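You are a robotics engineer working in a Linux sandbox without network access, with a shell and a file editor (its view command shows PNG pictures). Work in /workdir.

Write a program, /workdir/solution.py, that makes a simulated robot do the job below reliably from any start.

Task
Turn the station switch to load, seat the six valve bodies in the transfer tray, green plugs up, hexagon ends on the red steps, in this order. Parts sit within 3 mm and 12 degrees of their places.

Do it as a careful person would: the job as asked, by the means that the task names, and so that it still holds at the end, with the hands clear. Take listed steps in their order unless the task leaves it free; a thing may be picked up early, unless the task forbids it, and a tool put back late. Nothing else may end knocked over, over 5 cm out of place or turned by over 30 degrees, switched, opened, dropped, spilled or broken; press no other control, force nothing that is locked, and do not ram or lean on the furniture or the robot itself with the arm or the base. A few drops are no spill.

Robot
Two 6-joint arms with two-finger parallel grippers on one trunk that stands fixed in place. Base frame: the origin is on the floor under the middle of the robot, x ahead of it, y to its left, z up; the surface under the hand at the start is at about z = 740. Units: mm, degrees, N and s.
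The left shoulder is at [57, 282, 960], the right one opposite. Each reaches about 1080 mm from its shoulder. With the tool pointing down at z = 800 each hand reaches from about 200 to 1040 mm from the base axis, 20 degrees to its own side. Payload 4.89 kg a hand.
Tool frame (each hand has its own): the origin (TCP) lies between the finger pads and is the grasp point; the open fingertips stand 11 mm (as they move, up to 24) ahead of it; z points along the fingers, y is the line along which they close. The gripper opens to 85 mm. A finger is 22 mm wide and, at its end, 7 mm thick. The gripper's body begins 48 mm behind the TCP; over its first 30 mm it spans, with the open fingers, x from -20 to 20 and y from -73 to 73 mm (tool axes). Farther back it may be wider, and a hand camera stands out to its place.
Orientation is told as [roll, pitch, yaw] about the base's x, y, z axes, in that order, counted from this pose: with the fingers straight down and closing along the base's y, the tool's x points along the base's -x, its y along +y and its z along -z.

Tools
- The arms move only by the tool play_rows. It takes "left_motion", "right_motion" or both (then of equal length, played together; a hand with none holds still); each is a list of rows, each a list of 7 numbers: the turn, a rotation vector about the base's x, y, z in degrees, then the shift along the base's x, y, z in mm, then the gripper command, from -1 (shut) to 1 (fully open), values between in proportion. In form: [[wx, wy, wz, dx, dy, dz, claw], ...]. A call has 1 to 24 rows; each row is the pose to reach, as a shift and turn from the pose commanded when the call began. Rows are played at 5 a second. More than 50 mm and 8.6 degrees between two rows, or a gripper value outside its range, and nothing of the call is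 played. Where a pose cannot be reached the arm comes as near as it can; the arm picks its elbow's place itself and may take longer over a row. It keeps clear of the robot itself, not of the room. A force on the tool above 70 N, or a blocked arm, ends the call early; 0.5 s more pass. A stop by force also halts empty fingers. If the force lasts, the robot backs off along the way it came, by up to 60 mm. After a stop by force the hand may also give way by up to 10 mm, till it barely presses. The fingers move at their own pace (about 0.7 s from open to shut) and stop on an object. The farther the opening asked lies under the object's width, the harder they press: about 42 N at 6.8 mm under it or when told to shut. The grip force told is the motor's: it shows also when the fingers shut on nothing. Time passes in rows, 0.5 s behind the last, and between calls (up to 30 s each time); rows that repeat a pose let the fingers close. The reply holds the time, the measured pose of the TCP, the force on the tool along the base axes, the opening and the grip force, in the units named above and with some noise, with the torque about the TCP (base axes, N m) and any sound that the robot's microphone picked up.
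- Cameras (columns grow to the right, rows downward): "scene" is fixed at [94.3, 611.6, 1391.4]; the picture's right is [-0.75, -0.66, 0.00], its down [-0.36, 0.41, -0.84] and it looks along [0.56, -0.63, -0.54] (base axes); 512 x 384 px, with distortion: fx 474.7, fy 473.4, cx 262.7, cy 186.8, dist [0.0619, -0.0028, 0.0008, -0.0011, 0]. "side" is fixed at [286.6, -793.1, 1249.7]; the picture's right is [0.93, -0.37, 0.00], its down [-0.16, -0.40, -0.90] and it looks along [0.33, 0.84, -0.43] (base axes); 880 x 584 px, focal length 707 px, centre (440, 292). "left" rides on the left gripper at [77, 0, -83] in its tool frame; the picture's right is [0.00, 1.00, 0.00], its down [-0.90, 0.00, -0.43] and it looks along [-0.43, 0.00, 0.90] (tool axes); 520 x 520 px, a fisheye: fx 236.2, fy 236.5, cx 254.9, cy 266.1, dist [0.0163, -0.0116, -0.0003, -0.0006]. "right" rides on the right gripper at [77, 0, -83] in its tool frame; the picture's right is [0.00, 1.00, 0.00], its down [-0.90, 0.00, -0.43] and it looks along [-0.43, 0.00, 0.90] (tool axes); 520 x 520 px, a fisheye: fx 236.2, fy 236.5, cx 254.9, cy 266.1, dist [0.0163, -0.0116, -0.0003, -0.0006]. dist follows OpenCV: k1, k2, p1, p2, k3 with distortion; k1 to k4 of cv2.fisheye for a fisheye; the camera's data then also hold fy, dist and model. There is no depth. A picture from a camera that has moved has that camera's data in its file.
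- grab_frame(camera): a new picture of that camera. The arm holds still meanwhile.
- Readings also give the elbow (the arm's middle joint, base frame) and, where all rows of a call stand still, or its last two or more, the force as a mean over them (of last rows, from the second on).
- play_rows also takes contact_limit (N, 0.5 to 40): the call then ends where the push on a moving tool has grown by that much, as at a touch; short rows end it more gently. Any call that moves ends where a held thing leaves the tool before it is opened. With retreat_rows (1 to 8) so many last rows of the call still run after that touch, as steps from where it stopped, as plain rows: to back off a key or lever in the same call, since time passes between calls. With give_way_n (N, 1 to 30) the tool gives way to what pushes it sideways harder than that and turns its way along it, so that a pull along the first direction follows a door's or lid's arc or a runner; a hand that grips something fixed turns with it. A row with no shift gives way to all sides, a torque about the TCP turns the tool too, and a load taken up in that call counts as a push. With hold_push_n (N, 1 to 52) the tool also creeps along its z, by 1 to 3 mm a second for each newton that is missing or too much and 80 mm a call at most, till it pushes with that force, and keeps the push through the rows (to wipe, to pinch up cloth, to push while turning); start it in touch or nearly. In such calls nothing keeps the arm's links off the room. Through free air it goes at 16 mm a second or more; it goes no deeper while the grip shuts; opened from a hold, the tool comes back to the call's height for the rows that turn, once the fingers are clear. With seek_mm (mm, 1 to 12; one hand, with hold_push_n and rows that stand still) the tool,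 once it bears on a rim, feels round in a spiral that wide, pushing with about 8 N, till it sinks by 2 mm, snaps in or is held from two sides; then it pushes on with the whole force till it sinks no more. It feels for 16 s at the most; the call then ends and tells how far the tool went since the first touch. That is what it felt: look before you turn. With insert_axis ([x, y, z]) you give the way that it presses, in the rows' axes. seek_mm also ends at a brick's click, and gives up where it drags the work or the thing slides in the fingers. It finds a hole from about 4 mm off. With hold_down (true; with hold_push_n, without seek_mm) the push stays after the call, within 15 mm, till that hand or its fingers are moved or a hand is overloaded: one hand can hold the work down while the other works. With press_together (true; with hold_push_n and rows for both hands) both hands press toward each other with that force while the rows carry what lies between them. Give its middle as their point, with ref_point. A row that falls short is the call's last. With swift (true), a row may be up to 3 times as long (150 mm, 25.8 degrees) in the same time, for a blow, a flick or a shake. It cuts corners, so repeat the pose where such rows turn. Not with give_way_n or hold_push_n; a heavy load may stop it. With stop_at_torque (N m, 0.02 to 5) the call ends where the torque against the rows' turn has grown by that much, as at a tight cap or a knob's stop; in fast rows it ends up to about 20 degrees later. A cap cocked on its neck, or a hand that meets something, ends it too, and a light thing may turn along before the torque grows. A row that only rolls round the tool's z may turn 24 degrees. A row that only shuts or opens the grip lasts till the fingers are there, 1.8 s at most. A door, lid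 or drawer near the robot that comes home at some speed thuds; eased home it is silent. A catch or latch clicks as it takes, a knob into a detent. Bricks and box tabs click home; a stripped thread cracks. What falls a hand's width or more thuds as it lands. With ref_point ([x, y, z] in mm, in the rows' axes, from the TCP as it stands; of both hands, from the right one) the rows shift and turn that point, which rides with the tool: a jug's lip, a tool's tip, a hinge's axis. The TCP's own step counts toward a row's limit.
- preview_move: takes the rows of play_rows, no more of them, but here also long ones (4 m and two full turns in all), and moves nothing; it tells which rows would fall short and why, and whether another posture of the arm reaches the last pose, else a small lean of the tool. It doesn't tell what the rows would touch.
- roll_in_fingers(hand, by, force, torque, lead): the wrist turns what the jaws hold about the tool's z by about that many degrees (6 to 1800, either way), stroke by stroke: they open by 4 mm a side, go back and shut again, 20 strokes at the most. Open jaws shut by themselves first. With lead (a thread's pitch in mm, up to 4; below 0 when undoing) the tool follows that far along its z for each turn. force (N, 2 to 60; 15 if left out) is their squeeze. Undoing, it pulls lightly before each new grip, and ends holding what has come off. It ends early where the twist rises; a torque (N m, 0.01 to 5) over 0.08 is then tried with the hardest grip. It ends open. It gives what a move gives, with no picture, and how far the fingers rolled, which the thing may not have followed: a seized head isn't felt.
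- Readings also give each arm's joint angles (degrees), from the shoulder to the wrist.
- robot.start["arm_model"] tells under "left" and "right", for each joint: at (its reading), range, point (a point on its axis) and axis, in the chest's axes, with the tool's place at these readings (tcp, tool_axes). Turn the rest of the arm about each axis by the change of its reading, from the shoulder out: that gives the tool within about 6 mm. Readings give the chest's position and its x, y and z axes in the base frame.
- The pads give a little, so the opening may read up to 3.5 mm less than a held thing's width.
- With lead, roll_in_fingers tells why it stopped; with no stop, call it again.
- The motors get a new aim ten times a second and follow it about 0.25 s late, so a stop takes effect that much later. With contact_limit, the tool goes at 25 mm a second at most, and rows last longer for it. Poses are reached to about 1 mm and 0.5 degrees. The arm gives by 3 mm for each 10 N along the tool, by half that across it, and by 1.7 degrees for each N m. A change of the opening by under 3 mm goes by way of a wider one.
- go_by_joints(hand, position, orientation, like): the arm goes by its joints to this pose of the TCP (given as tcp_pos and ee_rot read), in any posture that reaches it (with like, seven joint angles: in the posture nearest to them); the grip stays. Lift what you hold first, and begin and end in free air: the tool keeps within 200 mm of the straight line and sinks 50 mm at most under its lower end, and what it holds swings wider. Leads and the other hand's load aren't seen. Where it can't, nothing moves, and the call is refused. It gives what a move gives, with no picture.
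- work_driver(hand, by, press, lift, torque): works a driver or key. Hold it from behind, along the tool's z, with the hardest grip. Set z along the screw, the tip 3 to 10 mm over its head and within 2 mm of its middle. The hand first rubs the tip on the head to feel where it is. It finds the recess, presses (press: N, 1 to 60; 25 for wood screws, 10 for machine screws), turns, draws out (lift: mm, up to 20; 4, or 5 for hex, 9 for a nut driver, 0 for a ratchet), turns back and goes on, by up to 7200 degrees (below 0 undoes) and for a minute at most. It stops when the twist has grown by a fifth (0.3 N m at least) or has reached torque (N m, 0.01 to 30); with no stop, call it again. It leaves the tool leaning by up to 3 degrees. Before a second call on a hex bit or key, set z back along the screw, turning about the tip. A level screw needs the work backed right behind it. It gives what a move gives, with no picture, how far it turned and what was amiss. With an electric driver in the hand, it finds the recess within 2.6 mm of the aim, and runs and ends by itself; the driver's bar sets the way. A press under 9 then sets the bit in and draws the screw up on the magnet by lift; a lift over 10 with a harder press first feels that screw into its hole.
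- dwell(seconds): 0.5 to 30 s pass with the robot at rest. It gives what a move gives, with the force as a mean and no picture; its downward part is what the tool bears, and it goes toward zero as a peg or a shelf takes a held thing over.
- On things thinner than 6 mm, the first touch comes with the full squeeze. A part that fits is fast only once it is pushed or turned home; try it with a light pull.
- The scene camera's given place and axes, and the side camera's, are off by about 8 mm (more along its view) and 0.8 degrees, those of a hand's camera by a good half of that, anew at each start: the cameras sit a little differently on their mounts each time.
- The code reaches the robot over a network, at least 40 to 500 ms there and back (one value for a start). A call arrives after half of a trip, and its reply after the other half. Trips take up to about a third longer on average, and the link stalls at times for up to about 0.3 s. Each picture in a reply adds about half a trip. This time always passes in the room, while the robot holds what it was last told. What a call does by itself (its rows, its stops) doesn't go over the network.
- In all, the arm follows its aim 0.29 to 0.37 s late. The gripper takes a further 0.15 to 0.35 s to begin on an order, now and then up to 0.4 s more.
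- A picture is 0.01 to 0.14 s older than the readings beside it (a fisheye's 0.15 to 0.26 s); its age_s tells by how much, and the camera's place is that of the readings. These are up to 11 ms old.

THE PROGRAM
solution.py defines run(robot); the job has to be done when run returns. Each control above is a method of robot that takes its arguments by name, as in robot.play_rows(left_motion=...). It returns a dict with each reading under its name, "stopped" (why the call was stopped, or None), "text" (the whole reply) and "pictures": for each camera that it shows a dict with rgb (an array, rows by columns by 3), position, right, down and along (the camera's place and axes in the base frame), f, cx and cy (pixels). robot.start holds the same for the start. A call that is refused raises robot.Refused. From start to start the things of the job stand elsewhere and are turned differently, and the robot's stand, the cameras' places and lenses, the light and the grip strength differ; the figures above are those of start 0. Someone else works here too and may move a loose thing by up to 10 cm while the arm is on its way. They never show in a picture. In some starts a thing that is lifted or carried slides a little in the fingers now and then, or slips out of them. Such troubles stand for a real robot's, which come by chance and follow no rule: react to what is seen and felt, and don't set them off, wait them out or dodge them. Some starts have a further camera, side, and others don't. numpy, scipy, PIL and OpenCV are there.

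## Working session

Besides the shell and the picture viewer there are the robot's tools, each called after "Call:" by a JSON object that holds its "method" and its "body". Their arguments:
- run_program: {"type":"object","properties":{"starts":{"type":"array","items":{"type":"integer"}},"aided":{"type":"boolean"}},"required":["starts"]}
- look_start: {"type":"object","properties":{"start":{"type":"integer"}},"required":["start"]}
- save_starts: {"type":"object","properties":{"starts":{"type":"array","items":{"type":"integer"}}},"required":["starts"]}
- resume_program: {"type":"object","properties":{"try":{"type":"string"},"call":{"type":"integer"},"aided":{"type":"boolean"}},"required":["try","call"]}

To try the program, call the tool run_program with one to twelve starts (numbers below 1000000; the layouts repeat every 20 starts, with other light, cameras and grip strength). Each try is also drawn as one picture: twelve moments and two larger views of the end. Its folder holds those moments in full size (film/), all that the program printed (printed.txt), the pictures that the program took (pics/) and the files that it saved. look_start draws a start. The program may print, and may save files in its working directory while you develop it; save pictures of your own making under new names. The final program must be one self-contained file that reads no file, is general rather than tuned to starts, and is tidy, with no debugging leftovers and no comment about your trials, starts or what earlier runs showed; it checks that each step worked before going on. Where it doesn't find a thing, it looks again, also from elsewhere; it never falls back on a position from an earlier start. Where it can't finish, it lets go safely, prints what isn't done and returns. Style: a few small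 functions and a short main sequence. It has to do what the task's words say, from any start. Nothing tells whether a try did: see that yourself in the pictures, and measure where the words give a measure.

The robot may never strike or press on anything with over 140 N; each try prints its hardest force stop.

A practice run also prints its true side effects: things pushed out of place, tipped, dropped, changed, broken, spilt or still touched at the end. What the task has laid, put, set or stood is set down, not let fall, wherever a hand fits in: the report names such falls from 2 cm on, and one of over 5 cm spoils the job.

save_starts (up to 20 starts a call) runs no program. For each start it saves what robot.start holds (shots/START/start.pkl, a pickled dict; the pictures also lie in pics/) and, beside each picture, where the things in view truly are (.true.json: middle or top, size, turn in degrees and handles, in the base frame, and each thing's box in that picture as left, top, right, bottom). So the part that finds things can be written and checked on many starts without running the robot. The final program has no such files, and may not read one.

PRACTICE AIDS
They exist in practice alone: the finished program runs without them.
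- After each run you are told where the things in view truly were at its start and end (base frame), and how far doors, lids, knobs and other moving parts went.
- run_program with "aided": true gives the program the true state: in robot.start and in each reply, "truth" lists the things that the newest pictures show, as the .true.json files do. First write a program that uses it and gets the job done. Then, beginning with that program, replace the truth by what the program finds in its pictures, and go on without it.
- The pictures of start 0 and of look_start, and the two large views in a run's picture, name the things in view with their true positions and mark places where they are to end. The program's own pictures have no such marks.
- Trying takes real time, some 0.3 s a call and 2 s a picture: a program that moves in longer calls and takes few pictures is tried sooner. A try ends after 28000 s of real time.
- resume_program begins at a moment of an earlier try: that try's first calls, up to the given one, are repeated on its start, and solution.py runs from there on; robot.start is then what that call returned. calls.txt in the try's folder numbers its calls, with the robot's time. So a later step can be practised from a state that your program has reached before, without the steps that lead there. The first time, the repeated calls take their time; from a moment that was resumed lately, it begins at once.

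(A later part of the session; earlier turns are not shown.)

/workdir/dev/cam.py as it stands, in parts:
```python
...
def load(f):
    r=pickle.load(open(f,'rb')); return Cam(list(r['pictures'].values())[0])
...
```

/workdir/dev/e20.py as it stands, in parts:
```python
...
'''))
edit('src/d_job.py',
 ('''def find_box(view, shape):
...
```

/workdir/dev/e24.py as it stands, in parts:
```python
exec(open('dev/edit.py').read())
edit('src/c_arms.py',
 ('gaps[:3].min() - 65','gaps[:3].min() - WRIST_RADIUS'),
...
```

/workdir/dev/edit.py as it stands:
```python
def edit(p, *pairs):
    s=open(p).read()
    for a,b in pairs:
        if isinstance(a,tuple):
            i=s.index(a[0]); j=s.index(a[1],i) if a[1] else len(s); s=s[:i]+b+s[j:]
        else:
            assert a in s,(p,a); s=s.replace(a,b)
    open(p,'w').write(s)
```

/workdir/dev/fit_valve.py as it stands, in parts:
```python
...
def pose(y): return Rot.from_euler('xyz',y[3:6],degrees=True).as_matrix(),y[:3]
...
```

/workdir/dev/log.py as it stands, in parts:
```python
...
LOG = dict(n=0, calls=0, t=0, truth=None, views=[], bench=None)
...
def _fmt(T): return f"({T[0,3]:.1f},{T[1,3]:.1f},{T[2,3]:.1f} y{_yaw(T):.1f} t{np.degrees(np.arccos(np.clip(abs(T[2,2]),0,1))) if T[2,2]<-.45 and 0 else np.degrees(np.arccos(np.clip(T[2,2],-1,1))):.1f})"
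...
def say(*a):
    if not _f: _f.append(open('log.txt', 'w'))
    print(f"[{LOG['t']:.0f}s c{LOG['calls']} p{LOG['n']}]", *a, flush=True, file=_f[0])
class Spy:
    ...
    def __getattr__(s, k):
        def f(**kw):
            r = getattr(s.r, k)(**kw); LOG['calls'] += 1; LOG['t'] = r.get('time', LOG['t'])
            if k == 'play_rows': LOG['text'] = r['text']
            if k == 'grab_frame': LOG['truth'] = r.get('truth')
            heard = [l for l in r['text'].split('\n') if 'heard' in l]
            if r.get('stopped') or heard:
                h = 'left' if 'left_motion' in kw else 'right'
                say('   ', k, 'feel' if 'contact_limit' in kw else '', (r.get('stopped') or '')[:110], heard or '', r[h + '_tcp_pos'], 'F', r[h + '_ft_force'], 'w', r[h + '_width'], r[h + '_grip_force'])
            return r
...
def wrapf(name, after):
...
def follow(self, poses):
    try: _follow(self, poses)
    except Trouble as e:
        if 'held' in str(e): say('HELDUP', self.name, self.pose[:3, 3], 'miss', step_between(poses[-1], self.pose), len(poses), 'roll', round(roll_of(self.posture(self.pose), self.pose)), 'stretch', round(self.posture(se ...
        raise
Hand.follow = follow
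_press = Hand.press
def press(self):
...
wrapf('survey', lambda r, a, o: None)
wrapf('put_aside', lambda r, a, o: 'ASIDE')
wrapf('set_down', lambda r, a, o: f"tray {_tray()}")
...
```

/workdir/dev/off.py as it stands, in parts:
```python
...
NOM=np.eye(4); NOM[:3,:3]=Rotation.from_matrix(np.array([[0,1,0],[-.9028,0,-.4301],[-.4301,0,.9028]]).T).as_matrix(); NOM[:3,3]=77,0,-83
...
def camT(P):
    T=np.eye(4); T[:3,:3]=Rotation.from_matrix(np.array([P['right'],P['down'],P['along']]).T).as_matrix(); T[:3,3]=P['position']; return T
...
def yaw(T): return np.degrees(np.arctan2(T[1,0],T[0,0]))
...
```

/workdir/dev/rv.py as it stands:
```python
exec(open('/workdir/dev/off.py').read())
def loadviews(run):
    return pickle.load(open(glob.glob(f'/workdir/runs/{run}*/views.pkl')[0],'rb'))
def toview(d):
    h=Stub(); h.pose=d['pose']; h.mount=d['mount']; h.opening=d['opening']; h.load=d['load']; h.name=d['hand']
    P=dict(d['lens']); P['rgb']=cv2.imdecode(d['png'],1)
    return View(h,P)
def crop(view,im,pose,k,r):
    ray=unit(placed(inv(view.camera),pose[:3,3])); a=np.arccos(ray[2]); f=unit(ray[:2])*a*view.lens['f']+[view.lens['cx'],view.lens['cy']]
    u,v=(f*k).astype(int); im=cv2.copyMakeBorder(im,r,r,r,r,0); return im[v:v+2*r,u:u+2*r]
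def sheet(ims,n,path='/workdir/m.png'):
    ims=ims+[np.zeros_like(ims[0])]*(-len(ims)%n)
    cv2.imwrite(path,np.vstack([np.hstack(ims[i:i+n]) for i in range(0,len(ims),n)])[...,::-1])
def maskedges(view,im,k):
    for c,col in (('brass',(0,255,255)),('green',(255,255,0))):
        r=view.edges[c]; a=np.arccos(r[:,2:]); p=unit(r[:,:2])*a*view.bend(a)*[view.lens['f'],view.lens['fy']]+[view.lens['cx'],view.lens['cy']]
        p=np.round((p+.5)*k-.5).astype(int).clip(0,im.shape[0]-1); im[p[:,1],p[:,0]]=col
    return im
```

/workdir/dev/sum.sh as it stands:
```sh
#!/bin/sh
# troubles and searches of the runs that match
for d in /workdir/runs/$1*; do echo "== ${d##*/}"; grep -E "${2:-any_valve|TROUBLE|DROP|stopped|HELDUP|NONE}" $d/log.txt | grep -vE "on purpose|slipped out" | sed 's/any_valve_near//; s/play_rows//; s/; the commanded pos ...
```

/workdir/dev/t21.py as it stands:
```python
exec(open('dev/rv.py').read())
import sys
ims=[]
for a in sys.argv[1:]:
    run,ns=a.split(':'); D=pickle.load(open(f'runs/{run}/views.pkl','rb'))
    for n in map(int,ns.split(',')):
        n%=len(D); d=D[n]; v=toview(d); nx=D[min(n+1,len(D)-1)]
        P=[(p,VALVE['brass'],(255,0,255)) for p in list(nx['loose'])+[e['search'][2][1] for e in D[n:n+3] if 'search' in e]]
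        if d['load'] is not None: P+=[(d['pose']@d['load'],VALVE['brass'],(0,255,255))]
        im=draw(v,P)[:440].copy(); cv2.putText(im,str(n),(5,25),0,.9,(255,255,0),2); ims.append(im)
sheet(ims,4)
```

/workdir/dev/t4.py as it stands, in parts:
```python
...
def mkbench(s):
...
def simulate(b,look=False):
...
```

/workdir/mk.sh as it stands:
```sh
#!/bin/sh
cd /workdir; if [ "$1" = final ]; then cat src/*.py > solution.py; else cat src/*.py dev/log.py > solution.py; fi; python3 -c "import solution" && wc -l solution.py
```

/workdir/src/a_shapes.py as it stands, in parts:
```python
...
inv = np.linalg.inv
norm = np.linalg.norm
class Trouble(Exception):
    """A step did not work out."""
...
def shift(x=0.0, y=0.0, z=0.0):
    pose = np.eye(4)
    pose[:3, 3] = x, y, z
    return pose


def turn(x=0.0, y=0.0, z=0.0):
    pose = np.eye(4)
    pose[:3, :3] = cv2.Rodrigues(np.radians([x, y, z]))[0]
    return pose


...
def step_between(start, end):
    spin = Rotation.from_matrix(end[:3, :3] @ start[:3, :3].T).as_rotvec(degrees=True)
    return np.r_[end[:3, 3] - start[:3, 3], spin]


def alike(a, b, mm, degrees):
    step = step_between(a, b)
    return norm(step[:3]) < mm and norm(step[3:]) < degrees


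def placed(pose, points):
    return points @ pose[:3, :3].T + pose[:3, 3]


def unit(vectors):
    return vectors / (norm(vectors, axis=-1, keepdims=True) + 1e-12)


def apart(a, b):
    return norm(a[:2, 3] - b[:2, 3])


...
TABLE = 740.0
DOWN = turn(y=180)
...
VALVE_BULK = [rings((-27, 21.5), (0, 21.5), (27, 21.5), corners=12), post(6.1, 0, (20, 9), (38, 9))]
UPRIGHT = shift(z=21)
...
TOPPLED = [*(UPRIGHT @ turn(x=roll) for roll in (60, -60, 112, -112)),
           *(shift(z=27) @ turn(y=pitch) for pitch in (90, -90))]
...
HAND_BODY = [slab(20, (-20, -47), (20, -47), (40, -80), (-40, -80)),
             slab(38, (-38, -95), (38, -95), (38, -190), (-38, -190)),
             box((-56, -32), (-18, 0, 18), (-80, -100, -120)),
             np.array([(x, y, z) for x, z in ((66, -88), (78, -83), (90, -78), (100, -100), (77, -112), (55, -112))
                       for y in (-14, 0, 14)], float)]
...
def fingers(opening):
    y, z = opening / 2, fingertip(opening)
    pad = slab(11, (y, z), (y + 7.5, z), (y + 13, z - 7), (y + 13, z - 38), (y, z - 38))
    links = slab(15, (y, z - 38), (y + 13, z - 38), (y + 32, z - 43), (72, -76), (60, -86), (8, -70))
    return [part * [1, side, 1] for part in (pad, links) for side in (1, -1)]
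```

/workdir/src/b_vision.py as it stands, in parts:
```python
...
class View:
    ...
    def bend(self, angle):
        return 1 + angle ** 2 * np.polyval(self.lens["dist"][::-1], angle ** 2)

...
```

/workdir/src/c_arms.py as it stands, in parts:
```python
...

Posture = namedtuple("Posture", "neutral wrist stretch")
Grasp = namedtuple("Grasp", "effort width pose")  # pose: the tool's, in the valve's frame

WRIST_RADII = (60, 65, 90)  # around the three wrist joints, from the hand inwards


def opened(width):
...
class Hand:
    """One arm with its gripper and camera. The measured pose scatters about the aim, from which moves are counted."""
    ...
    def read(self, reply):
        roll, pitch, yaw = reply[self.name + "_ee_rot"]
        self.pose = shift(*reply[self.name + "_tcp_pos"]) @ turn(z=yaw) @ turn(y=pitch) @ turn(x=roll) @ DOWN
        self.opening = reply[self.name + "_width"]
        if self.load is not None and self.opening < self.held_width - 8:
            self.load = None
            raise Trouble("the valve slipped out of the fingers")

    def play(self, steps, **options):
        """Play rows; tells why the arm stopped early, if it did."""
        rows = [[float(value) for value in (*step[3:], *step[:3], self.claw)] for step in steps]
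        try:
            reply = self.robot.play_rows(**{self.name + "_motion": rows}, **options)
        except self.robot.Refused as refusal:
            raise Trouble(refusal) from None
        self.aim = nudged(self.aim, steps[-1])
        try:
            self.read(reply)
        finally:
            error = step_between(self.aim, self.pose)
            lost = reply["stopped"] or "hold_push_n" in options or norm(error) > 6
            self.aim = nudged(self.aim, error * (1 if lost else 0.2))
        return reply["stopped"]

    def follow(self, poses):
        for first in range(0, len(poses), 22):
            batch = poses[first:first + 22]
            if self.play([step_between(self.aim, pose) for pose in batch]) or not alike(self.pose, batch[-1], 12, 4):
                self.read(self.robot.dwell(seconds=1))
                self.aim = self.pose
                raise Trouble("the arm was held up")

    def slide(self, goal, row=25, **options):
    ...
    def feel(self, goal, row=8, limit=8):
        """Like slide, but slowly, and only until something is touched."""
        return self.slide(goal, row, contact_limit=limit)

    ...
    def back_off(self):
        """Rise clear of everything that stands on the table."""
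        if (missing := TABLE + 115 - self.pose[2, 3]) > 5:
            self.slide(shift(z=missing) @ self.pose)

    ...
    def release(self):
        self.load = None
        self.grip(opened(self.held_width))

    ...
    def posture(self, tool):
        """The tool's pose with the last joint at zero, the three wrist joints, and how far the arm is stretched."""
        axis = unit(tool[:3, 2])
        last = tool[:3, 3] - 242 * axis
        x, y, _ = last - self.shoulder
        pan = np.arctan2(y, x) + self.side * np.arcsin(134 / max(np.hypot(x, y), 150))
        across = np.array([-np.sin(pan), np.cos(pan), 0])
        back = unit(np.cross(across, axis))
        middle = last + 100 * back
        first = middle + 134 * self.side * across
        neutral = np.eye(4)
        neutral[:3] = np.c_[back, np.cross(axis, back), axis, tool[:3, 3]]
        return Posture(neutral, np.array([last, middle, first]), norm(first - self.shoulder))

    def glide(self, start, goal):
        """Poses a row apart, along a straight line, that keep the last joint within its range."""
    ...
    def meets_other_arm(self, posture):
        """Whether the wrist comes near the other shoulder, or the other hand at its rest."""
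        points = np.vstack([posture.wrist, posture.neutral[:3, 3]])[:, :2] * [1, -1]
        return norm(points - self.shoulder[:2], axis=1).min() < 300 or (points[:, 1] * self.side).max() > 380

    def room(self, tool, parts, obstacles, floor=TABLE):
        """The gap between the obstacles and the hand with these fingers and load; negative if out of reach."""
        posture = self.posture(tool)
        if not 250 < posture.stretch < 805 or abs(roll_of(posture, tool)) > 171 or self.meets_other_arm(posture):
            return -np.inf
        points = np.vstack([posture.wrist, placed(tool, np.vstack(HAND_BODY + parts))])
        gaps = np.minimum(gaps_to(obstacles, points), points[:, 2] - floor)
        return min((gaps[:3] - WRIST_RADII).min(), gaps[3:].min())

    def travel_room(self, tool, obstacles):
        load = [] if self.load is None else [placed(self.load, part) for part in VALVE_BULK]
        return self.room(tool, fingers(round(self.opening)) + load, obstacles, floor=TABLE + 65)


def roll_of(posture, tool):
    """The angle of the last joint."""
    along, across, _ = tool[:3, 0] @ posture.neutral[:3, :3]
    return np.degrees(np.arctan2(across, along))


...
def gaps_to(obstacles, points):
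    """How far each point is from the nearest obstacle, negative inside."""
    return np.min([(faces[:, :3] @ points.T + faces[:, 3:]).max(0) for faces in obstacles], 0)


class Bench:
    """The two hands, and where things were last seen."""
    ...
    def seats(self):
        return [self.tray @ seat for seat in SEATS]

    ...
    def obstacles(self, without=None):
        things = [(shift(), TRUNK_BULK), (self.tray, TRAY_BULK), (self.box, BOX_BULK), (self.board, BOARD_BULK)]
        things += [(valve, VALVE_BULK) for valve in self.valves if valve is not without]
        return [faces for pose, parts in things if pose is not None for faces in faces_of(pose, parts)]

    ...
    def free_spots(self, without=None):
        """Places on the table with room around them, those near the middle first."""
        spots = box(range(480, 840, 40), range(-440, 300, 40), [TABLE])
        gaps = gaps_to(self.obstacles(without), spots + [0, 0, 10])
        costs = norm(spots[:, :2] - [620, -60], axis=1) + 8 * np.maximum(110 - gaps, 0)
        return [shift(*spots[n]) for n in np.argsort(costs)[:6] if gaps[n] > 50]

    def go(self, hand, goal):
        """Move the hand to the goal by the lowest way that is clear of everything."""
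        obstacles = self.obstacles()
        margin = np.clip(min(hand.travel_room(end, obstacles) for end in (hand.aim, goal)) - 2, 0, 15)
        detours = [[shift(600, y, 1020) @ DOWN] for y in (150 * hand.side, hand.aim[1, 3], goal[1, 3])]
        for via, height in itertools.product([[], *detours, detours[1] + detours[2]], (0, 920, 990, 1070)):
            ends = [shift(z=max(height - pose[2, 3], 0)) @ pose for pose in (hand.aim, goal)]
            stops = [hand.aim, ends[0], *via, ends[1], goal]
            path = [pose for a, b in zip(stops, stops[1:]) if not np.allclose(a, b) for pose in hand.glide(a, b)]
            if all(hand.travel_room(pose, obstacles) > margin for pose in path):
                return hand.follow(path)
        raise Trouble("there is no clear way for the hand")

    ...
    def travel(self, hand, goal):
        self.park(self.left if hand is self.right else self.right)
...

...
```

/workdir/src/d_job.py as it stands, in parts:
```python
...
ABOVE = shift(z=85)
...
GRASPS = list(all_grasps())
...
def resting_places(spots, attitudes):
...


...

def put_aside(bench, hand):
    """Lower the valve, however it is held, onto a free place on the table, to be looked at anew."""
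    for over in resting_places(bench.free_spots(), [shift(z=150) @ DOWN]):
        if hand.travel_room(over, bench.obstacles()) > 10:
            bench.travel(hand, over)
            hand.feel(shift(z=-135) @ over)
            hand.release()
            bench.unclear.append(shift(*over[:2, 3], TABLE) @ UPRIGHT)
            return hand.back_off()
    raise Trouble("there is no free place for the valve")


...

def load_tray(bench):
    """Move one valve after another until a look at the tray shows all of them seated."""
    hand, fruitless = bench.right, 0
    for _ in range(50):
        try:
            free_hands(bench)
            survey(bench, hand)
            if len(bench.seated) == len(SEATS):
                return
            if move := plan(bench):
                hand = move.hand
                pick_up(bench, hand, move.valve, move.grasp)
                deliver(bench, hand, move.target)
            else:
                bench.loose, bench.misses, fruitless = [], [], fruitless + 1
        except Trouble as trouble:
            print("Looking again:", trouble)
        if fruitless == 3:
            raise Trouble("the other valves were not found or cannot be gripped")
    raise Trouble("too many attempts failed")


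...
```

```bash
cd /workdir && cat > dev/t35.py <<'EOF'
exec(open('dev/t4.py').read().split("if __name__")[0])
b=mkbench(8); b.board=shift(897,-51.6,740)@turn(z=-4.2); b.loose=[]; b.seated=b.seats[:5]
h=b.right; b.left.pose=b.left.aim=b.left.rest
j=json.load(open('runs/027_start52088/pics/743_right.json')); T=camT(j)@inv(NOM)
print(T)
h.pose=h.aim=T; h.opening=54
g=[g for g in GRASPS if g.width==54]; 
for gr in g:
    v=T@inv(gr.pose)
    if abs(v[2,3]-761-85)<6 and abs(np.degrees(np.arccos(v[2,2]))-110)<8: print('load',v[:3,3],np.degrees(np.arccos(v[2,2]))); h.load=inv(gr.pose)
if h.load is None: h.load=inv(g[6].pose)
ob=b.obstacles(); P=h.posture(T); print('start room',h.travel_room(T,ob),'stretch',P.stretch,'roll',roll_of(P,T), 'q5',90+np.degrees(np.arcsin(unit(P.wrist[2]-P.wrist[1])@T[:3,2])))
for goal in [shift(z=65)@T,shift(600,-150,1020)@DOWN,shift(600,-294,1020)@DOWN,h.rest]:
    print([(round(h.travel_room(p,ob),0) if h.travel_room(p,ob)>-999 else 'X',round(h.posture(p).stretch)) for p in h.glide(T,goal)][:10])
EOF
python3 dev/t35.py | sed 's/np.float64//g'; grep -l "TOPPLED" dev/t*.py
```

```text
[[  -0.24   -0.94    0.26  946.97]
 [  -0.6     0.35    0.72 -293.66]
 [  -0.76    0.01   -0.65  853.86]
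 [   0.      0.      0.      1.  ]]
load [ 950.36 -284.36  845.47] 111.75651022001524
load [ 950.36 -284.36  845.47] 111.75651022001524
load [ 950.36 -284.36  845.47] 110.24015505489065
load [ 950.36 -284.36  845.47] 110.24015505489065
start room -21.319679947312068 stretch 716.1536918076824 roll -77.73956099560056 q5 40.79560986172899
[((-17.0), 718), ((-3.0), 722)]
[((-6.0), 695), ((7.0), 675), ((33.0), 657), ((58.0), 640), ((68.0), 626), ((78.0), 613), ((88.0), 602), ((98.0), 594), ((108.0), 587), ((119.0), 581)]
[((-7.0), 695), ((13.0), 675), ((33.0), 657), ((58.0), 640), ((68.0), 624), ((78.0), 610), ((88.0), 597), ((98.0), 585), ((108.0), 574), ((119.0), 564)]
[((3.0), 688), ((35.0), 661), ((60.0), 636), ((73.0), 613), ((87.0), 592), ((100.0), 572), ((114.0), 554), ((128.0), 538), ((142.0), 524), ((156.0), 511)]
```

```bash
cd /workdir && cp -r src dev/src_v2 && python3 - <<'EOF'
import sys; sys.path.insert(0,'dev')
from edit import edit
edit('src/c_arms.py',
 ('Posture = namedtuple("Posture", "neutral wrist stretch")','Posture = namedtuple("Posture", "neutral wrist stretch bend")'),
 ('''WRIST_RADII = (60, 65, 90)  # around the three wrist joints, from the hand inwards
''','''WRIST_RADII = (60, 65, 90)  # around the three wrist joints, from the hand inwards
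WRIST_BEND = 30, 138  # of the middle one; bent further, it brings the hand up against the forearm
'''),
 ('''    def play(self, steps, **options):
        """Play rows; tells why the arm stopped early, if it did."""
        rows = [[float(value) for value in (*step[3:], *step[:3], self.claw)] for step in steps]
        try:
            reply = self.robot.play_rows(**{self.name + "_motion": rows}, **options)
        except self.robot.Refused as refusal:
            raise Trouble(refusal) from None
''','''    def send(self, control, steps, **options):
        rows = [[float(value) for value in (*step[3:], *step[:3], self.claw)] for step in steps]
        try:
            return control(**{self.name + "_motion": rows}, **options)
        except self.robot.Refused as refusal:
            raise Trouble(refusal) from None

    def play(self, steps, **options):
        """Play rows; tells why the arm stopped early, if it did."""
        reply = self.send(self.robot.play_rows, steps, **options)
'''),
 ('''            batch = poses[first:first + 22]
            if self.play([step_between(self.aim, pose) for pose in batch]) or not alike(self.pose, batch[-1], 12, 4):
''','''            batch = poses[first:first + 22]
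            steps = [step_between(self.aim, pose) for pose in batch]
            if "fall short" in self.send(self.robot.preview_move, steps)["text"]:
                raise Trouble("the arm does not reach all along the way")
            if self.play(steps) or not alike(self.pose, batch[-1], 12, 4):
'''),
 ('''        """The tool's pose with the last joint at zero, the three wrist joints, and how far the arm is stretched."""''',
  '''        """The tool's pose with the last joint at zero, the three wrist joints, the arm's stretch, the wrist's bend."""'''),
 ('''        return Posture(neutral, np.array([last, middle, first]), norm(first - self.shoulder))
''','''        bend = np.degrees(np.arccos(-self.side * across @ axis))
        return Posture(neutral, np.array([last, middle, first]), norm(first - self.shoulder), bend)
'''),
 ('''        if not 250 < posture.stretch < 805 or abs(roll_of(posture, tool)) > 171 or self.meets_other_arm(posture):
''','''        in_reach = 250 < posture.stretch < 805 and WRIST_BEND[0] < posture.bend < WRIST_BEND[1]
        if not in_reach or abs(roll_of(posture, tool)) > 171 or self.meets_other_arm(posture):
'''),
 ('''        """Move the hand to the goal by the lowest way that is clear of everything."""''',
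  '''        """Move the hand to the goal by the lowest way that is clear of everything, or gains room until it is."""'''),
 ('''            if all(hand.travel_room(pose, obstacles) > margin for pose in path):
''','''            rooms = (hand.travel_room(pose, obstacles) for pose in [hand.aim] + path)
            if all(room > min(margin, before) for before, room in itertools.pairwise(rooms)):
'''))
edit('src/d_job.py',
 (('def put_aside(bench, hand):','def load_tray'),'''def lay_down(bench, hand):
    """Lower the valve, however it is held, until it touches; let go, and leave it to be looked at anew."""
    under = shift(*hand.pose[:2, 3], TABLE)
    hand.feel(shift(z=15) @ under)
    hand.release()
    bench.unclear.append(under @ UPRIGHT)
    hand.back_off()


def free_hands(bench):
    """Lay a held valve on a free place, or, where there is no way to one, where the hand is."""
    for hand in bench.hands:
        hand.back_off()
        for over in resting_places(bench.free_spots(), [shift(z=150) @ DOWN]) if hand.load is not None else []:
            if hand.travel_room(over, bench.obstacles()) > 10:
                with contextlib.suppress(Trouble):
                    bench.travel(hand, over)
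                break
        if hand.load is not None:
            lay_down(bench, hand)


'''))
edit('dev/log.py',("wrapf('put_aside'","wrapf('lay_down'"),
 ("            if k == 'play_rows': LOG['text'] = r['text']\n","            if k == 'play_rows': LOG['text'] = r['text']\n            if k == 'preview_move':\n                if 'every row' not in r['text']: say('PREVIEW', r['text'][:200])\n                return r\n"),
 ("LOG['text'][:700].replace('\\n', ' | '))","[l for l in LOG['text'].split('\\n') if 'joint angles' in l or 'reach' in l or 'stopped' in l])"),
 ("_press = Hand.press","""_go = Bench.go
def go(self, hand, goal):
    try: _go(self, hand, goal)
    except Trouble as e:
        if 'clear way' in str(e): say('NOWAY', hand.name, _fmt(hand.aim), hand.travel_room(hand.aim, self.obstacles()), _fmt(goal), hand.travel_room(goal, self.obstacles()), 'board', _fmt(self.board))
        raise
Bench.go = go
_press = Hand.press"""))
EOF
python3 --version; ./mk.sh; python3 dev/t4.py
cat > dev/t36.py <<'EOF'
exec(open('dev/t4.py').read().split("if __name__")[0])
if len(sys.argv)>2: WRIST_BEND=tuple(map(float,sys.argv[2].split(',')))
rng=np.random.default_rng(1); bad=0; N=int(sys.argv[1]); steps=[]
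B={s:mkbench(s) for s in range(20)}
for s in B:
    D=pickle.load(open(glob.glob(f'runs/02[56]_start{1000+21*s if s<10 else 1210+21*(s-10)}/views.pkl')[0],'rb')); B[s].board=D[-1]['board']; B[s].box=D[-1]['box']
for k in range(N):
    b=B[k%20]; n=rng.integers(0,6); b.seated=b.seats[:n]; b.loose=[]
    while True:
        v=shift(rng.uniform(420,1020),rng.uniform(-520,330),740)@turn(z=rng.uniform(0,360))@TOPPLED[rng.choice([0,1,2,3,2,3,4,5])]
        if gaps_to(b.obstacles(),placed(v,np.vstack(VALVE_BULK))).min()>3: break
    b.loose=[v]; r=simulate(b,True); steps.append(r.count('|'))
    if 'TROUBLE' in r: bad+=1; print(k,v[:3,3].round(),round(yaw(v)),r,flush=True)
print('bad',bad,'of',N,'mean moves',np.mean(steps))
EOF
(timeout 500 python3 dev/t36.py 160 0,180 > /tmp/a.txt &  timeout 500 python3 dev/t36.py 160 > /tmp/b.txt; wait); cat /tmp/a.txt /tmp/b.txt
```

```text
Python 3.13.15
1303 solution.py
0  . . . . . . 2s
1  . . . . . . 1s
2  . . |l42/0 r14 S . . |r17/35 r44 S 1s
3  . . . . . . 1s
4  . . . . . . 1s
5  . . . . . |r42/14 r11 S 1s
6  . . . . . |r42/14 r13 S 1s
7  . . . . . . 2s
8  . . . . . |r42/28 r13 S 1s
9  . . . . . . 2s
10  . . . . . |r42/14 r13 S 1s
11  . . . . . . 2s
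12  . . . . . . 2s
13  . . |l42/0 r14 S . |l42/0 r14 S |r17/35 r34 S 2s
14  . . |l42/0 r14 S . . . 2s
15  . . . . |r42/0 r8 S |r42/14 r10 S 2s
16  . . . . . |r42/14 r13 S 2s
17  . . . . . . 2s
18  . . . . . |r42/14 r13 S 2s
19  . . |r17/35 r33 S . . |r17/35 r44 S 1s
12 [852. 190. 761.] 101  TROUBLE no plan 0s
46 [927. 278. 761.] 8  |l54/14 r2 T TROUBLE there is no clear way for the hand 1s
77 [988. 297. 761.] -127  TROUBLE no plan 0s
bad 3 of 160 mean moves 1.85
12 [852. 190. 761.] 101  TROUBLE no plan 0s
46 [927. 278. 761.] 8  |l54/14 r2 T TROUBLE there is no clear way for the hand 1s
77 [988. 297. 761.] -127  TROUBLE no plan 0s
bad 3 of 160 mean moves 1.88125
```

```bash
cd /workdir && python3 - <<'EOF'
import sys; sys.path.insert(0,'dev')
from edit import edit
edit('src/d_job.py',
 (('def lay_down(bench, hand):','def load_tray'),'''def put_aside(bench, hand):
    """Lower the valve, however it is held, onto a free place, or else where the hand is, to be looked at anew."""
    places, obstacles = resting_places(bench.free_spots(), [shift(z=150) @ DOWN]), bench.obstacles()
    with contextlib.suppress(Trouble):
        bench.travel(hand, next((over for over in places if hand.travel_room(over, obstacles) > 10), hand.aim))
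    if hand.load is not None:
        below = shift(*hand.pose[:2, 3], TABLE)
        hand.feel(shift(z=15) @ below)
        hand.release()
        bench.unclear.append(below @ UPRIGHT)
        hand.back_off()


def free_hands(bench):
    for hand in bench.hands:
        hand.back_off()
        if hand.load is not None:
            put_aside(bench, hand)


'''))
edit('dev/log.py',("wrapf('lay_down'","wrapf('put_aside'"))
EOF
./mk.sh; awk 'length>120' src/*.py
```

```text
1301 solution.py
```

Call:
{"method": "run_program", "body": {"starts": [52022,52088,52066]}}

```text
start 52022: the program ran to its end; ended at 589 s after 425 calls; force stops 0; side effects: none; picture: runs/032_start52022/film.png
truly, at the start (base frame, mm): station switch middle [788.0, 385.0, 806.0], turned to -40.0 degrees (shut -40.0, open 40.0); transfer tray middle [623.0, 244.0, 751.0], turned 138.0 degrees; plugged valve body middle [780.0, -148.0, 769.0], turned -55.0 degrees; plugged valve body middle [703.0, 4.0, 769.0], turned -4.0 degrees; plugged valve body middle [680.0, -121.0, 769.0], turned -149.0 degrees; plugged valve body middle [620.0, -282.0, 769.0], turned 15.0 degrees; plugged valve body middle [874.0, -229.0, 769.0], turned 139.0 degrees; plugged valve body middle [922.0, -84.0, 769.0], turned -75.0 degrees
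truly, at the end (base frame, mm): station switch middle [788.0, 385.0, 806.0], turned to 40.0 degrees (shut -40.0, open 40.0); transfer tray middle [623.0, 244.0, 751.0], turned 138.0 degrees; plugged valve body middle [598.0, 217.0, 779.0], turned 48.0 degrees; plugged valve body middle [704.0, 220.0, 779.0], turned -132.0 degrees; plugged valve body middle [591.0, 322.0, 779.0], turned -131.0 degrees; plugged valve body middle [541.0, 268.0, 779.0], turned 48.0 degrees; plugged valve body middle [648.0, 271.0, 779.0], turned -132.0 degrees; plugged valve body middle [654.0, 166.0, 779.0], turned 49.0 degrees
truly, parts that move: station switch turns from -40 (shut) to 40 (open) degrees: -40 at the start, -40 to 40 on the way, 40 at the end
The switch is at LOAD.
Looking again: the valve slipped out of the fingers
All six valves are seated.

start 52088: the program ran to its end; ended at 769 s after 537 calls; force stops 0; side effects: none; picture: runs/032_start52088/film.png
truly, at the start (base frame, mm): station switch middle [738.0, 285.0, 806.0], turned to -40.0 degrees (shut -40.0, open 40.0); transfer tray middle [731.0, 43.0, 751.0], turned -11.0 degrees; plugged valve body middle [706.0, -213.0, 769.0], turned 143.0 degrees; plugged valve body middle [602.0, -129.0, 769.0], turned 38.0 degrees; plugged valve body middle [754.0, -336.0, 769.0], turned -109.0 degrees; plugged valve body middle [671.0, -428.0, 769.0], turned -59.0 degrees; plugged valve body middle [842.0, -207.0, 769.0], turned 104.0 degrees; plugged valve body middle [1006.0, -344.0, 769.0], turned 57.0 degrees
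truly, at the end (base frame, mm): station switch middle [738.0, 285.0, 806.0], turned to 40.0 degrees (shut -40.0, open 40.0); transfer tray middle [731.0, 43.0, 751.0], turned -12.0 degrees; plugged valve body middle [739.0, 78.0, 779.0], turned -101.0 degrees; plugged valve body middle [665.0, 94.0, 779.0], turned -101.0 degrees; plugged valve body middle [725.0, 7.0, 779.0], turned 78.0 degrees; plugged valve body middle [651.0, 23.0, 779.0], turned 79.0 degrees; plugged valve body middle [814.0, 64.0, 779.0], turned -101.0 degrees; plugged valve body middle [798.0, -8.0, 779.0], turned 78.0 degrees
truly, parts that move: station switch turns from -40 (shut) to 40 (open) degrees: -40 at the start, -40 to 40 on the way, 40 at the end
The switch is at LOAD.
Looking again: the valve slipped out of the fingers
Looking again: the valve slipped out of the fingers
Looking again: things do not lie as they did
Looking again: things do not lie as they did
Looking again: the valve slipped out of the fingers
Looking again: the valve slipped out of the fingers
All six valves are seated.

start 52066: the program ran to its end; ended at 438 s after 313 calls; force stops 0; side effects: none; picture: runs/032_start52066/film.png
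truly, at the start (base frame, mm): station switch middle [738.0, 285.0, 806.0], turned to -40.0 degrees (shut -40.0, open 40.0); transfer tray middle [775.0, 66.0, 751.0], turned -12.0 degrees; plugged valve body middle [652.0, -199.0, 769.0], turned 159.0 degrees; plugged valve body middle [539.0, -394.0, 769.0], turned -166.0 degrees; plugged valve body middle [637.0, -324.0, 769.0], turned 120.0 degrees; plugged valve body middle [766.0, -239.0, 769.0], turned 15.0 degrees; plugged valve body middle [833.0, -146.0, 769.0], turned -85.0 degrees; plugged valve body middle [868.0, -261.0, 769.0], turned -77.0 degrees
truly, at the end (base frame, mm): station switch middle [738.0, 285.0, 806.0], turned to 40.0 degrees (shut -40.0, open 40.0); transfer tray middle [775.0, 66.0, 751.0], turned -12.0 degrees; plugged valve body middle [857.0, 86.0, 779.0], turned -102.0 degrees; plugged valve body middle [782.0, 101.0, 779.0], turned -102.0 degrees; plugged valve body middle [693.0, 46.0, 779.0], turned 78.0 degrees; plugged valve body middle [768.0, 30.0, 779.0], turned 78.0 degrees; plugged valve body middle [842.0, 15.0, 779.0], turned 78.0 degrees; plugged valve body middle [708.0, 117.0, 779.0], turned -102.0 degrees
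truly, parts that move: station switch turns from -40 (shut) to 40 (open) degrees: -40 at the start, -40 to 40 on the way, 40 at the end
The switch is at LOAD.
Looking again: the valve slipped out of the fingers
All six valves are seated.
```

```bash
cd /workdir && dev/sum.sh 032 "any_valve|TROUBLE|DROP|stopped|HELDUP|NONE|PREVIEW|NOWAY" 130; cat > dev/t35.py <<'EOF'
exec(open('dev/t4.py').read().split("if __name__")[0])
b=mkbench(2); h=b.right
T=shift(586.2,51.7,849.7)@turn(z=133.1)@turn(y=62.6)@turn(x=-6.6)@DOWN
print('bend (read 152.8):',h.posture(T).bend,'room',h.travel_room(T,b.obstacles()) if setattr(b,'board',None) is None else 0)
T=shift(461.9,-160.7,882.9)@turn(z=-135.5)@turn(y=58)@turn(x=13.1)@DOWN; print('left bend (read 148.9):',b.left.posture(T).bend)
D=pickle.load(open('runs/032_start52088/views.pkl','rb'))
print('boards',[ (n,d['board'][:2,3].round(),round(yaw(d['board']),1)) for n,d in enumerate(D) if d['board'] is not None and (n==0 or D[n-1]['board'] is None or apart(d['board'],D[n-1]['board'])>0.1)])
b=mkbench(8); b.board=D[-1]['board']; b.loose=[]; b.seated=b.seats[:5]
h=b.right; b.left.pose=b.left.aim=b.left.rest
j=json.load(open('runs/027_start52088/pics/743_right.json')); T=camT(j)@inv([d for d in D if d['hand']=='right'][-1]['mount'])
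h.pose=h.aim=T; h.opening=54
for gr in [g for g in GRASPS if g.width==54]:
    v=T@inv(gr.pose)
    if abs(v[2,3]-761-85)<6 and abs(np.degrees(np.arccos(v[2,2]))-110)<8: h.load=inv(gr.pose)
ob=b.obstacles(); print(T[:3,3],'start room',h.travel_room(T,ob),'at the grasp',h.room(inv(ABOVE)@T,fingers(62),ob))
P=h.posture(T); print('wrist gaps',gaps_to(ob,P.wrist)-WRIST_RADII,'body',[gaps_to(ob,placed(T,p)).min().round() for p in HAND_BODY+fingers(54)])
h.follow=lambda path:print('path of',len(path),[round(h.travel_room(p,ob)) for p in path][:8])
b.go(h,shift(620,-200,890)@DOWN)
EOF
python3 dev/t35.py | sed 's/np.float64//g'
```

```text
== 032_start52022
[c241 p37]  4 (right hand): SLIP[784.8, -155.3, 860.2]
[c266 p43] at [ 849.5 -142.9] score 0.82 (852.4,-146.6,760.8 y-50.3 t110.3)
[c312 p51] at [640. -40.] score 0.82 (640.1,-40.6,760.8 y-0.4 t110.4)
== 032_start52066
[c88 p15]  6 (right hand): SLIP[786.8, -1.7, 867.5]
== 032_start52088
[c126 p21]  4 (right hand): SLIP[751.4, -344.0, 860.2]
[c150 p25]  4 (right hand): SLIP[608.5, -122.1, 861.1]
[c200 p33] pick_up TROUBLE things do not lie as they did
[c216 p36] pick_up TROUBLE things do not lie as they did
[c239 p41] at [616.1 -55.9] score 0.80 (615.0,-57.0,760.4 y59.8 t110.3)
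[c285 p49] at [ 560. -120.] score 0.81 (560.2,-119.9,760.3 y-0.6 t110.5)
[c366 p60]  4 (right hand): SLIP[679.2, -337.8, 860.6]
[c391 p66] at [ 559.7 -469. ] score 0.65 (553.7,-444.1,766.4 y-0.1 t91.1)
[c404 p67]  10 (right hand): SLIP['heard: thud'] [591.3, -314.7, 918.7]
[c429 p73] at [ 725. -595.9] score 0.79 (723.6,-599.6,760.9 y146.4 t90.3)
bend (read 152.8): 152.7250957854142 room -inf
left bend (read 148.9): 148.92410422982758
boards [(1, array([890., -43.]), (-2.5)), (5, array([894., -42.]), (-2.9))]
[ 947.95 -301.    853.06] start room -5.145461264775349 at the grasp 7.678984039415127
wrist gaps [160.73 138.05 244.89] body [(60.0), (79.0), (63.0), (144.0), (13.0), (31.0), (37.0), (56.0)]
path of 17 [-4, 0, 17, 24, 44, 65, 75, 73]
```

```bash
cd /workdir && grep -E "^\[[0-9]+s c(1[5-9][0-9]|2[0-3][0-9]) " runs/032_start52088/log.txt | sed 's/cpu.*//; s/761.0 //g; s/ t0.0//g' | cut -c1-230; python3 dev/t21.py 032_start52088:29,32,35,36
```

```text
[213s c150 p25]     play_rows  stopped in row 4 (right hand): the held thing left the tool; the commanded pose is now the measured one  [608.5, -122.1, 861.1] F [0.2, 0.2, -0.2] w 0.2 31.3
[213s c150 p25] pick_up TROUBLE the valve slipped out of the fingers
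[222s c159 p27] take_stock seated 1 unclear [] loose (706.7,-213.2,y142.1) (669.3,-427.8,y-60.2) (1003.4,-345.4,y53.5) (753.3,-340.5,y-107.8) (615.8,-55.9,y-122.5) 
[222s c159 p27] take_stock seated 1 unclear [] loose (706.7,-213.2,y142.1) (669.3,-427.8,y-60.2) (1003.4,-345.4,y53.5) (753.3,-340.5,y-107.8) (615.8,-55.9,y-122.5) 
[222s c159 p27] check_tray tray (731.2,43.2,740.0 y168.4) seated [-0.2  0.7 -0.7 -0.8 -0.4  1. ] n1 
[222s c159 p27] plan right valve (706.7,-213.2,y142.1) grasp w42 x9 cost-1 tilt0 -> (738.6,79.0,771.0 y-101.6) 
[230s c164 p28] take_stock seated 1 unclear [] loose (706.2,-212.9,y142.4) (669.3,-427.8,y-60.2) (1003.4,-345.4,y53.5) (754.5,-340.1,y-108.8) (615.8,-55.9,y-122.5) 
[241s c170 p28] pick_up width 42.0 
[251s c176 p29] check_grip fit [-0.2  0.   1.3 -0.  -0.3 -0. ] 0.81 w42.0 change [0. 0. 0. 0. 0. 0.] like 0.69 
[258s c181 p30] check_grip fit [ 0.7 -0.   0.6  0.   0.2 -0. ] 0.77 w42.0 change [0. 0. 0. 0. 0. 0.] like 0.61 
[263s c184 p30]     press [ 0.1  0.6  0.3  0.1 -0.  -0. ] w 42.0
[267s c186 p30] set_down tray (731.4,43.1,740.0 y168.4) 
[278s c195 p32] take_stock seated 2 unclear [] loose (669.3,-427.8,y-60.2) (1003.4,-345.4,y53.5) (754.5,-340.1,y-108.8) (615.8,-55.9,y-122.5) 
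[278s c195 p32] take_stock seated 2 unclear [] loose (669.3,-427.8,y-60.2) (1003.4,-345.4,y53.5) (754.5,-340.1,y-108.8) (615.8,-55.9,y-122.5) 
[278s c195 p32] check_tray tray (731.4,43.4,740.0 y168.3) seated [-0.3  0.6 -1.  -0.8 -0.3  1.1] [ 0.2  0.5 -0.9 -0.3  0.2  0.9] n2 
[278s c195 p32] plan right valve (669.3,-427.8,y-60.2) grasp w42 x9 cost-1 tilt0 -> (664.6,94.6,771.0 y-101.7) 
[286s c200 p33] take_stock seated 2 unclear [] loose (1003.4,-345.4,y53.5) (754.6,-340.9,y-109.7) (615.8,-55.9,y-122.5) (678.9,-329.4,y-91.6) 
[286s c200 p33] pick_up TROUBLE things do not lie as they did
[297s c209 p35] take_stock seated 2 unclear [] loose (1003.4,-345.4,y53.5) (754.6,-340.9,y-109.7) (615.8,-55.9,y-122.5) (678.9,-329.4,y-91.6) 
[297s c209 p35] take_stock seated 2 unclear [] loose (1003.4,-345.4,y53.5) (754.6,-340.9,y-109.7) (615.8,-55.9,y-122.5) (678.9,-329.4,y-91.6) 
[297s c209 p35] check_tray tray (731.3,43.1,740.0 y168.3) seated [-0.2  0.6 -0.9 -0.7 -0.5  1.1] [ 0.2  0.5 -0.9 -0.2  0.3  0.9] n2 
[297s c209 p35] plan right valve (615.8,-55.9,y-122.5) grasp w42 x9 cost-1 tilt0 -> (664.4,94.3,771.0 y-101.7) 
[307s c216 p36] take_stock seated 2 unclear [[619.0, -50.0]] loose (1003.4,-345.4,y53.5) (754.6,-340.9,y-109.7) (678.9,-329.4,y-91.6) 
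[307s c216 p36] pick_up TROUBLE things do not lie as they did
[321s c227 p38] take_stock seated 2 unclear [[616.0, -56.0]] loose (1003.4,-345.4,y53.5) (754.6,-340.9,y-109.7) (678.9,-329.4,y-91.6) 
[321s c227 p38] take_stock seated 2 unclear [[616.0, -56.0]] loose (1003.4,-345.4,y53.5) (754.6,-340.9,y-109.7) (678.9,-329.4,y-91.6) 
[321s c227 p38] check_tray tray (731.6,43.2,740.0 y168.4) seated [-0.4  0.5 -0.7 -0.7 -0.3  1.2] [ 0.2  0.4 -0.7 -0.3  0.1  0.7] n2 
[334s c239 p41] any_valve_near at [616.1 -55.9] score 0.80 (615.0,-57.0,760.4 y59.8 t110.3) each [0.78, 0.8, 0.81] 
[334s c239 p41] plan right valve (615.0,-57.0,760.4 y59.8 t110.3) grasp w54 x0 cost9 tilt30 -> (560.0,-120.0,y0.0 t112.0) 
```

View /workdir/m.png

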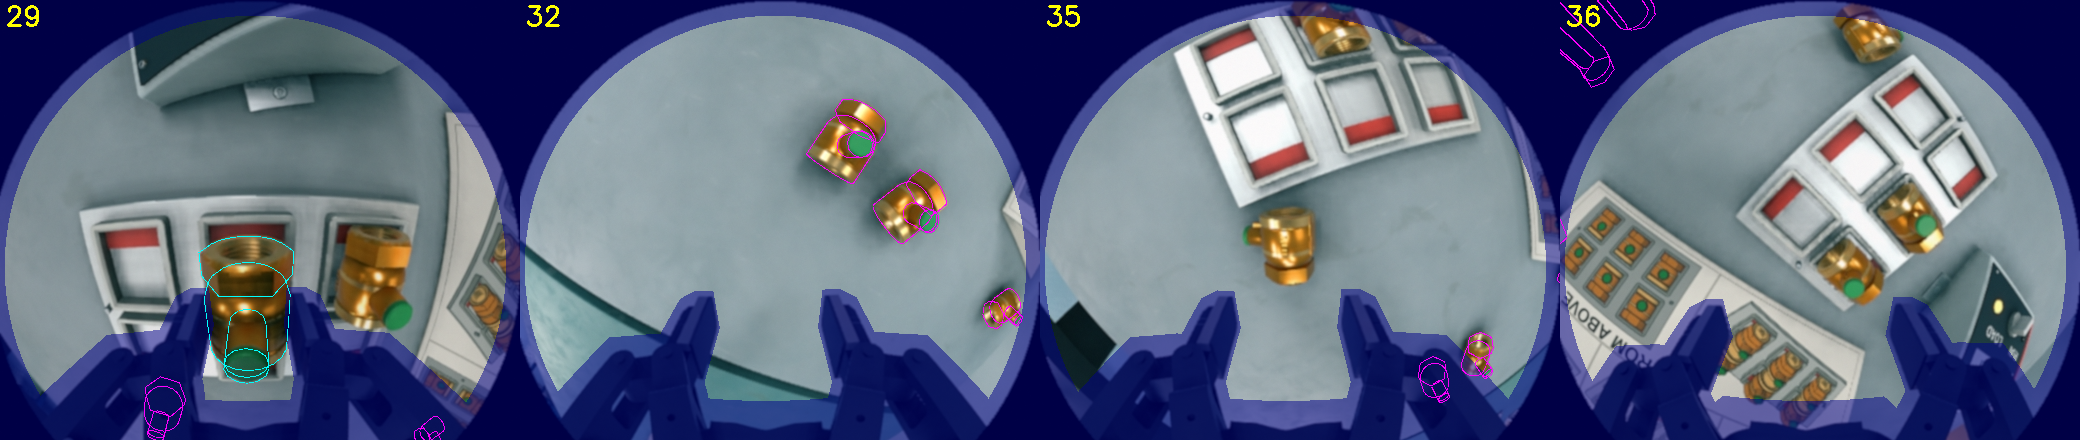

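```bash
cd /workdir && cat dev/drop.py && ./mk.sh && cat dev/drop.py >> solution.py
```

```text
# ---- practice only: open the fingers on the way, to exercise the recovery
import random
DROPS = dict(left=5, rng=random.Random())
_set_down = set_down
def set_down(bench, hand, target):
    r = DROPS['rng']
    if DROPS['left'] and r.random() < .45:
        DROPS['left'] -= 1
        goal = ABOVE @ target @ inv(hand.load)
        part = r.choice([1, 1, .9, .8, .5, 0])
        if part:
            goal[:3, 3] = hand.pose[:3, 3] + part * (goal[:3, 3] - hand.pose[:3, 3]) + [r.gauss(0, 20), r.gauss(0, 20), 0]
            goal[2, 3] = max(goal[2, 3], (ABOVE @ target @ inv(hand.load))[2, 3])
            with contextlib.suppress(Trouble): bench.travel(hand, goal)
            if hand.load is None: raise Trouble('slipped out')
        hand.release(); say('DROP at', hand.pose[:3, 3])
        raise Trouble('dropped on purpose')
    return _set_down(bench, hand, target)
1301 solution.py
```

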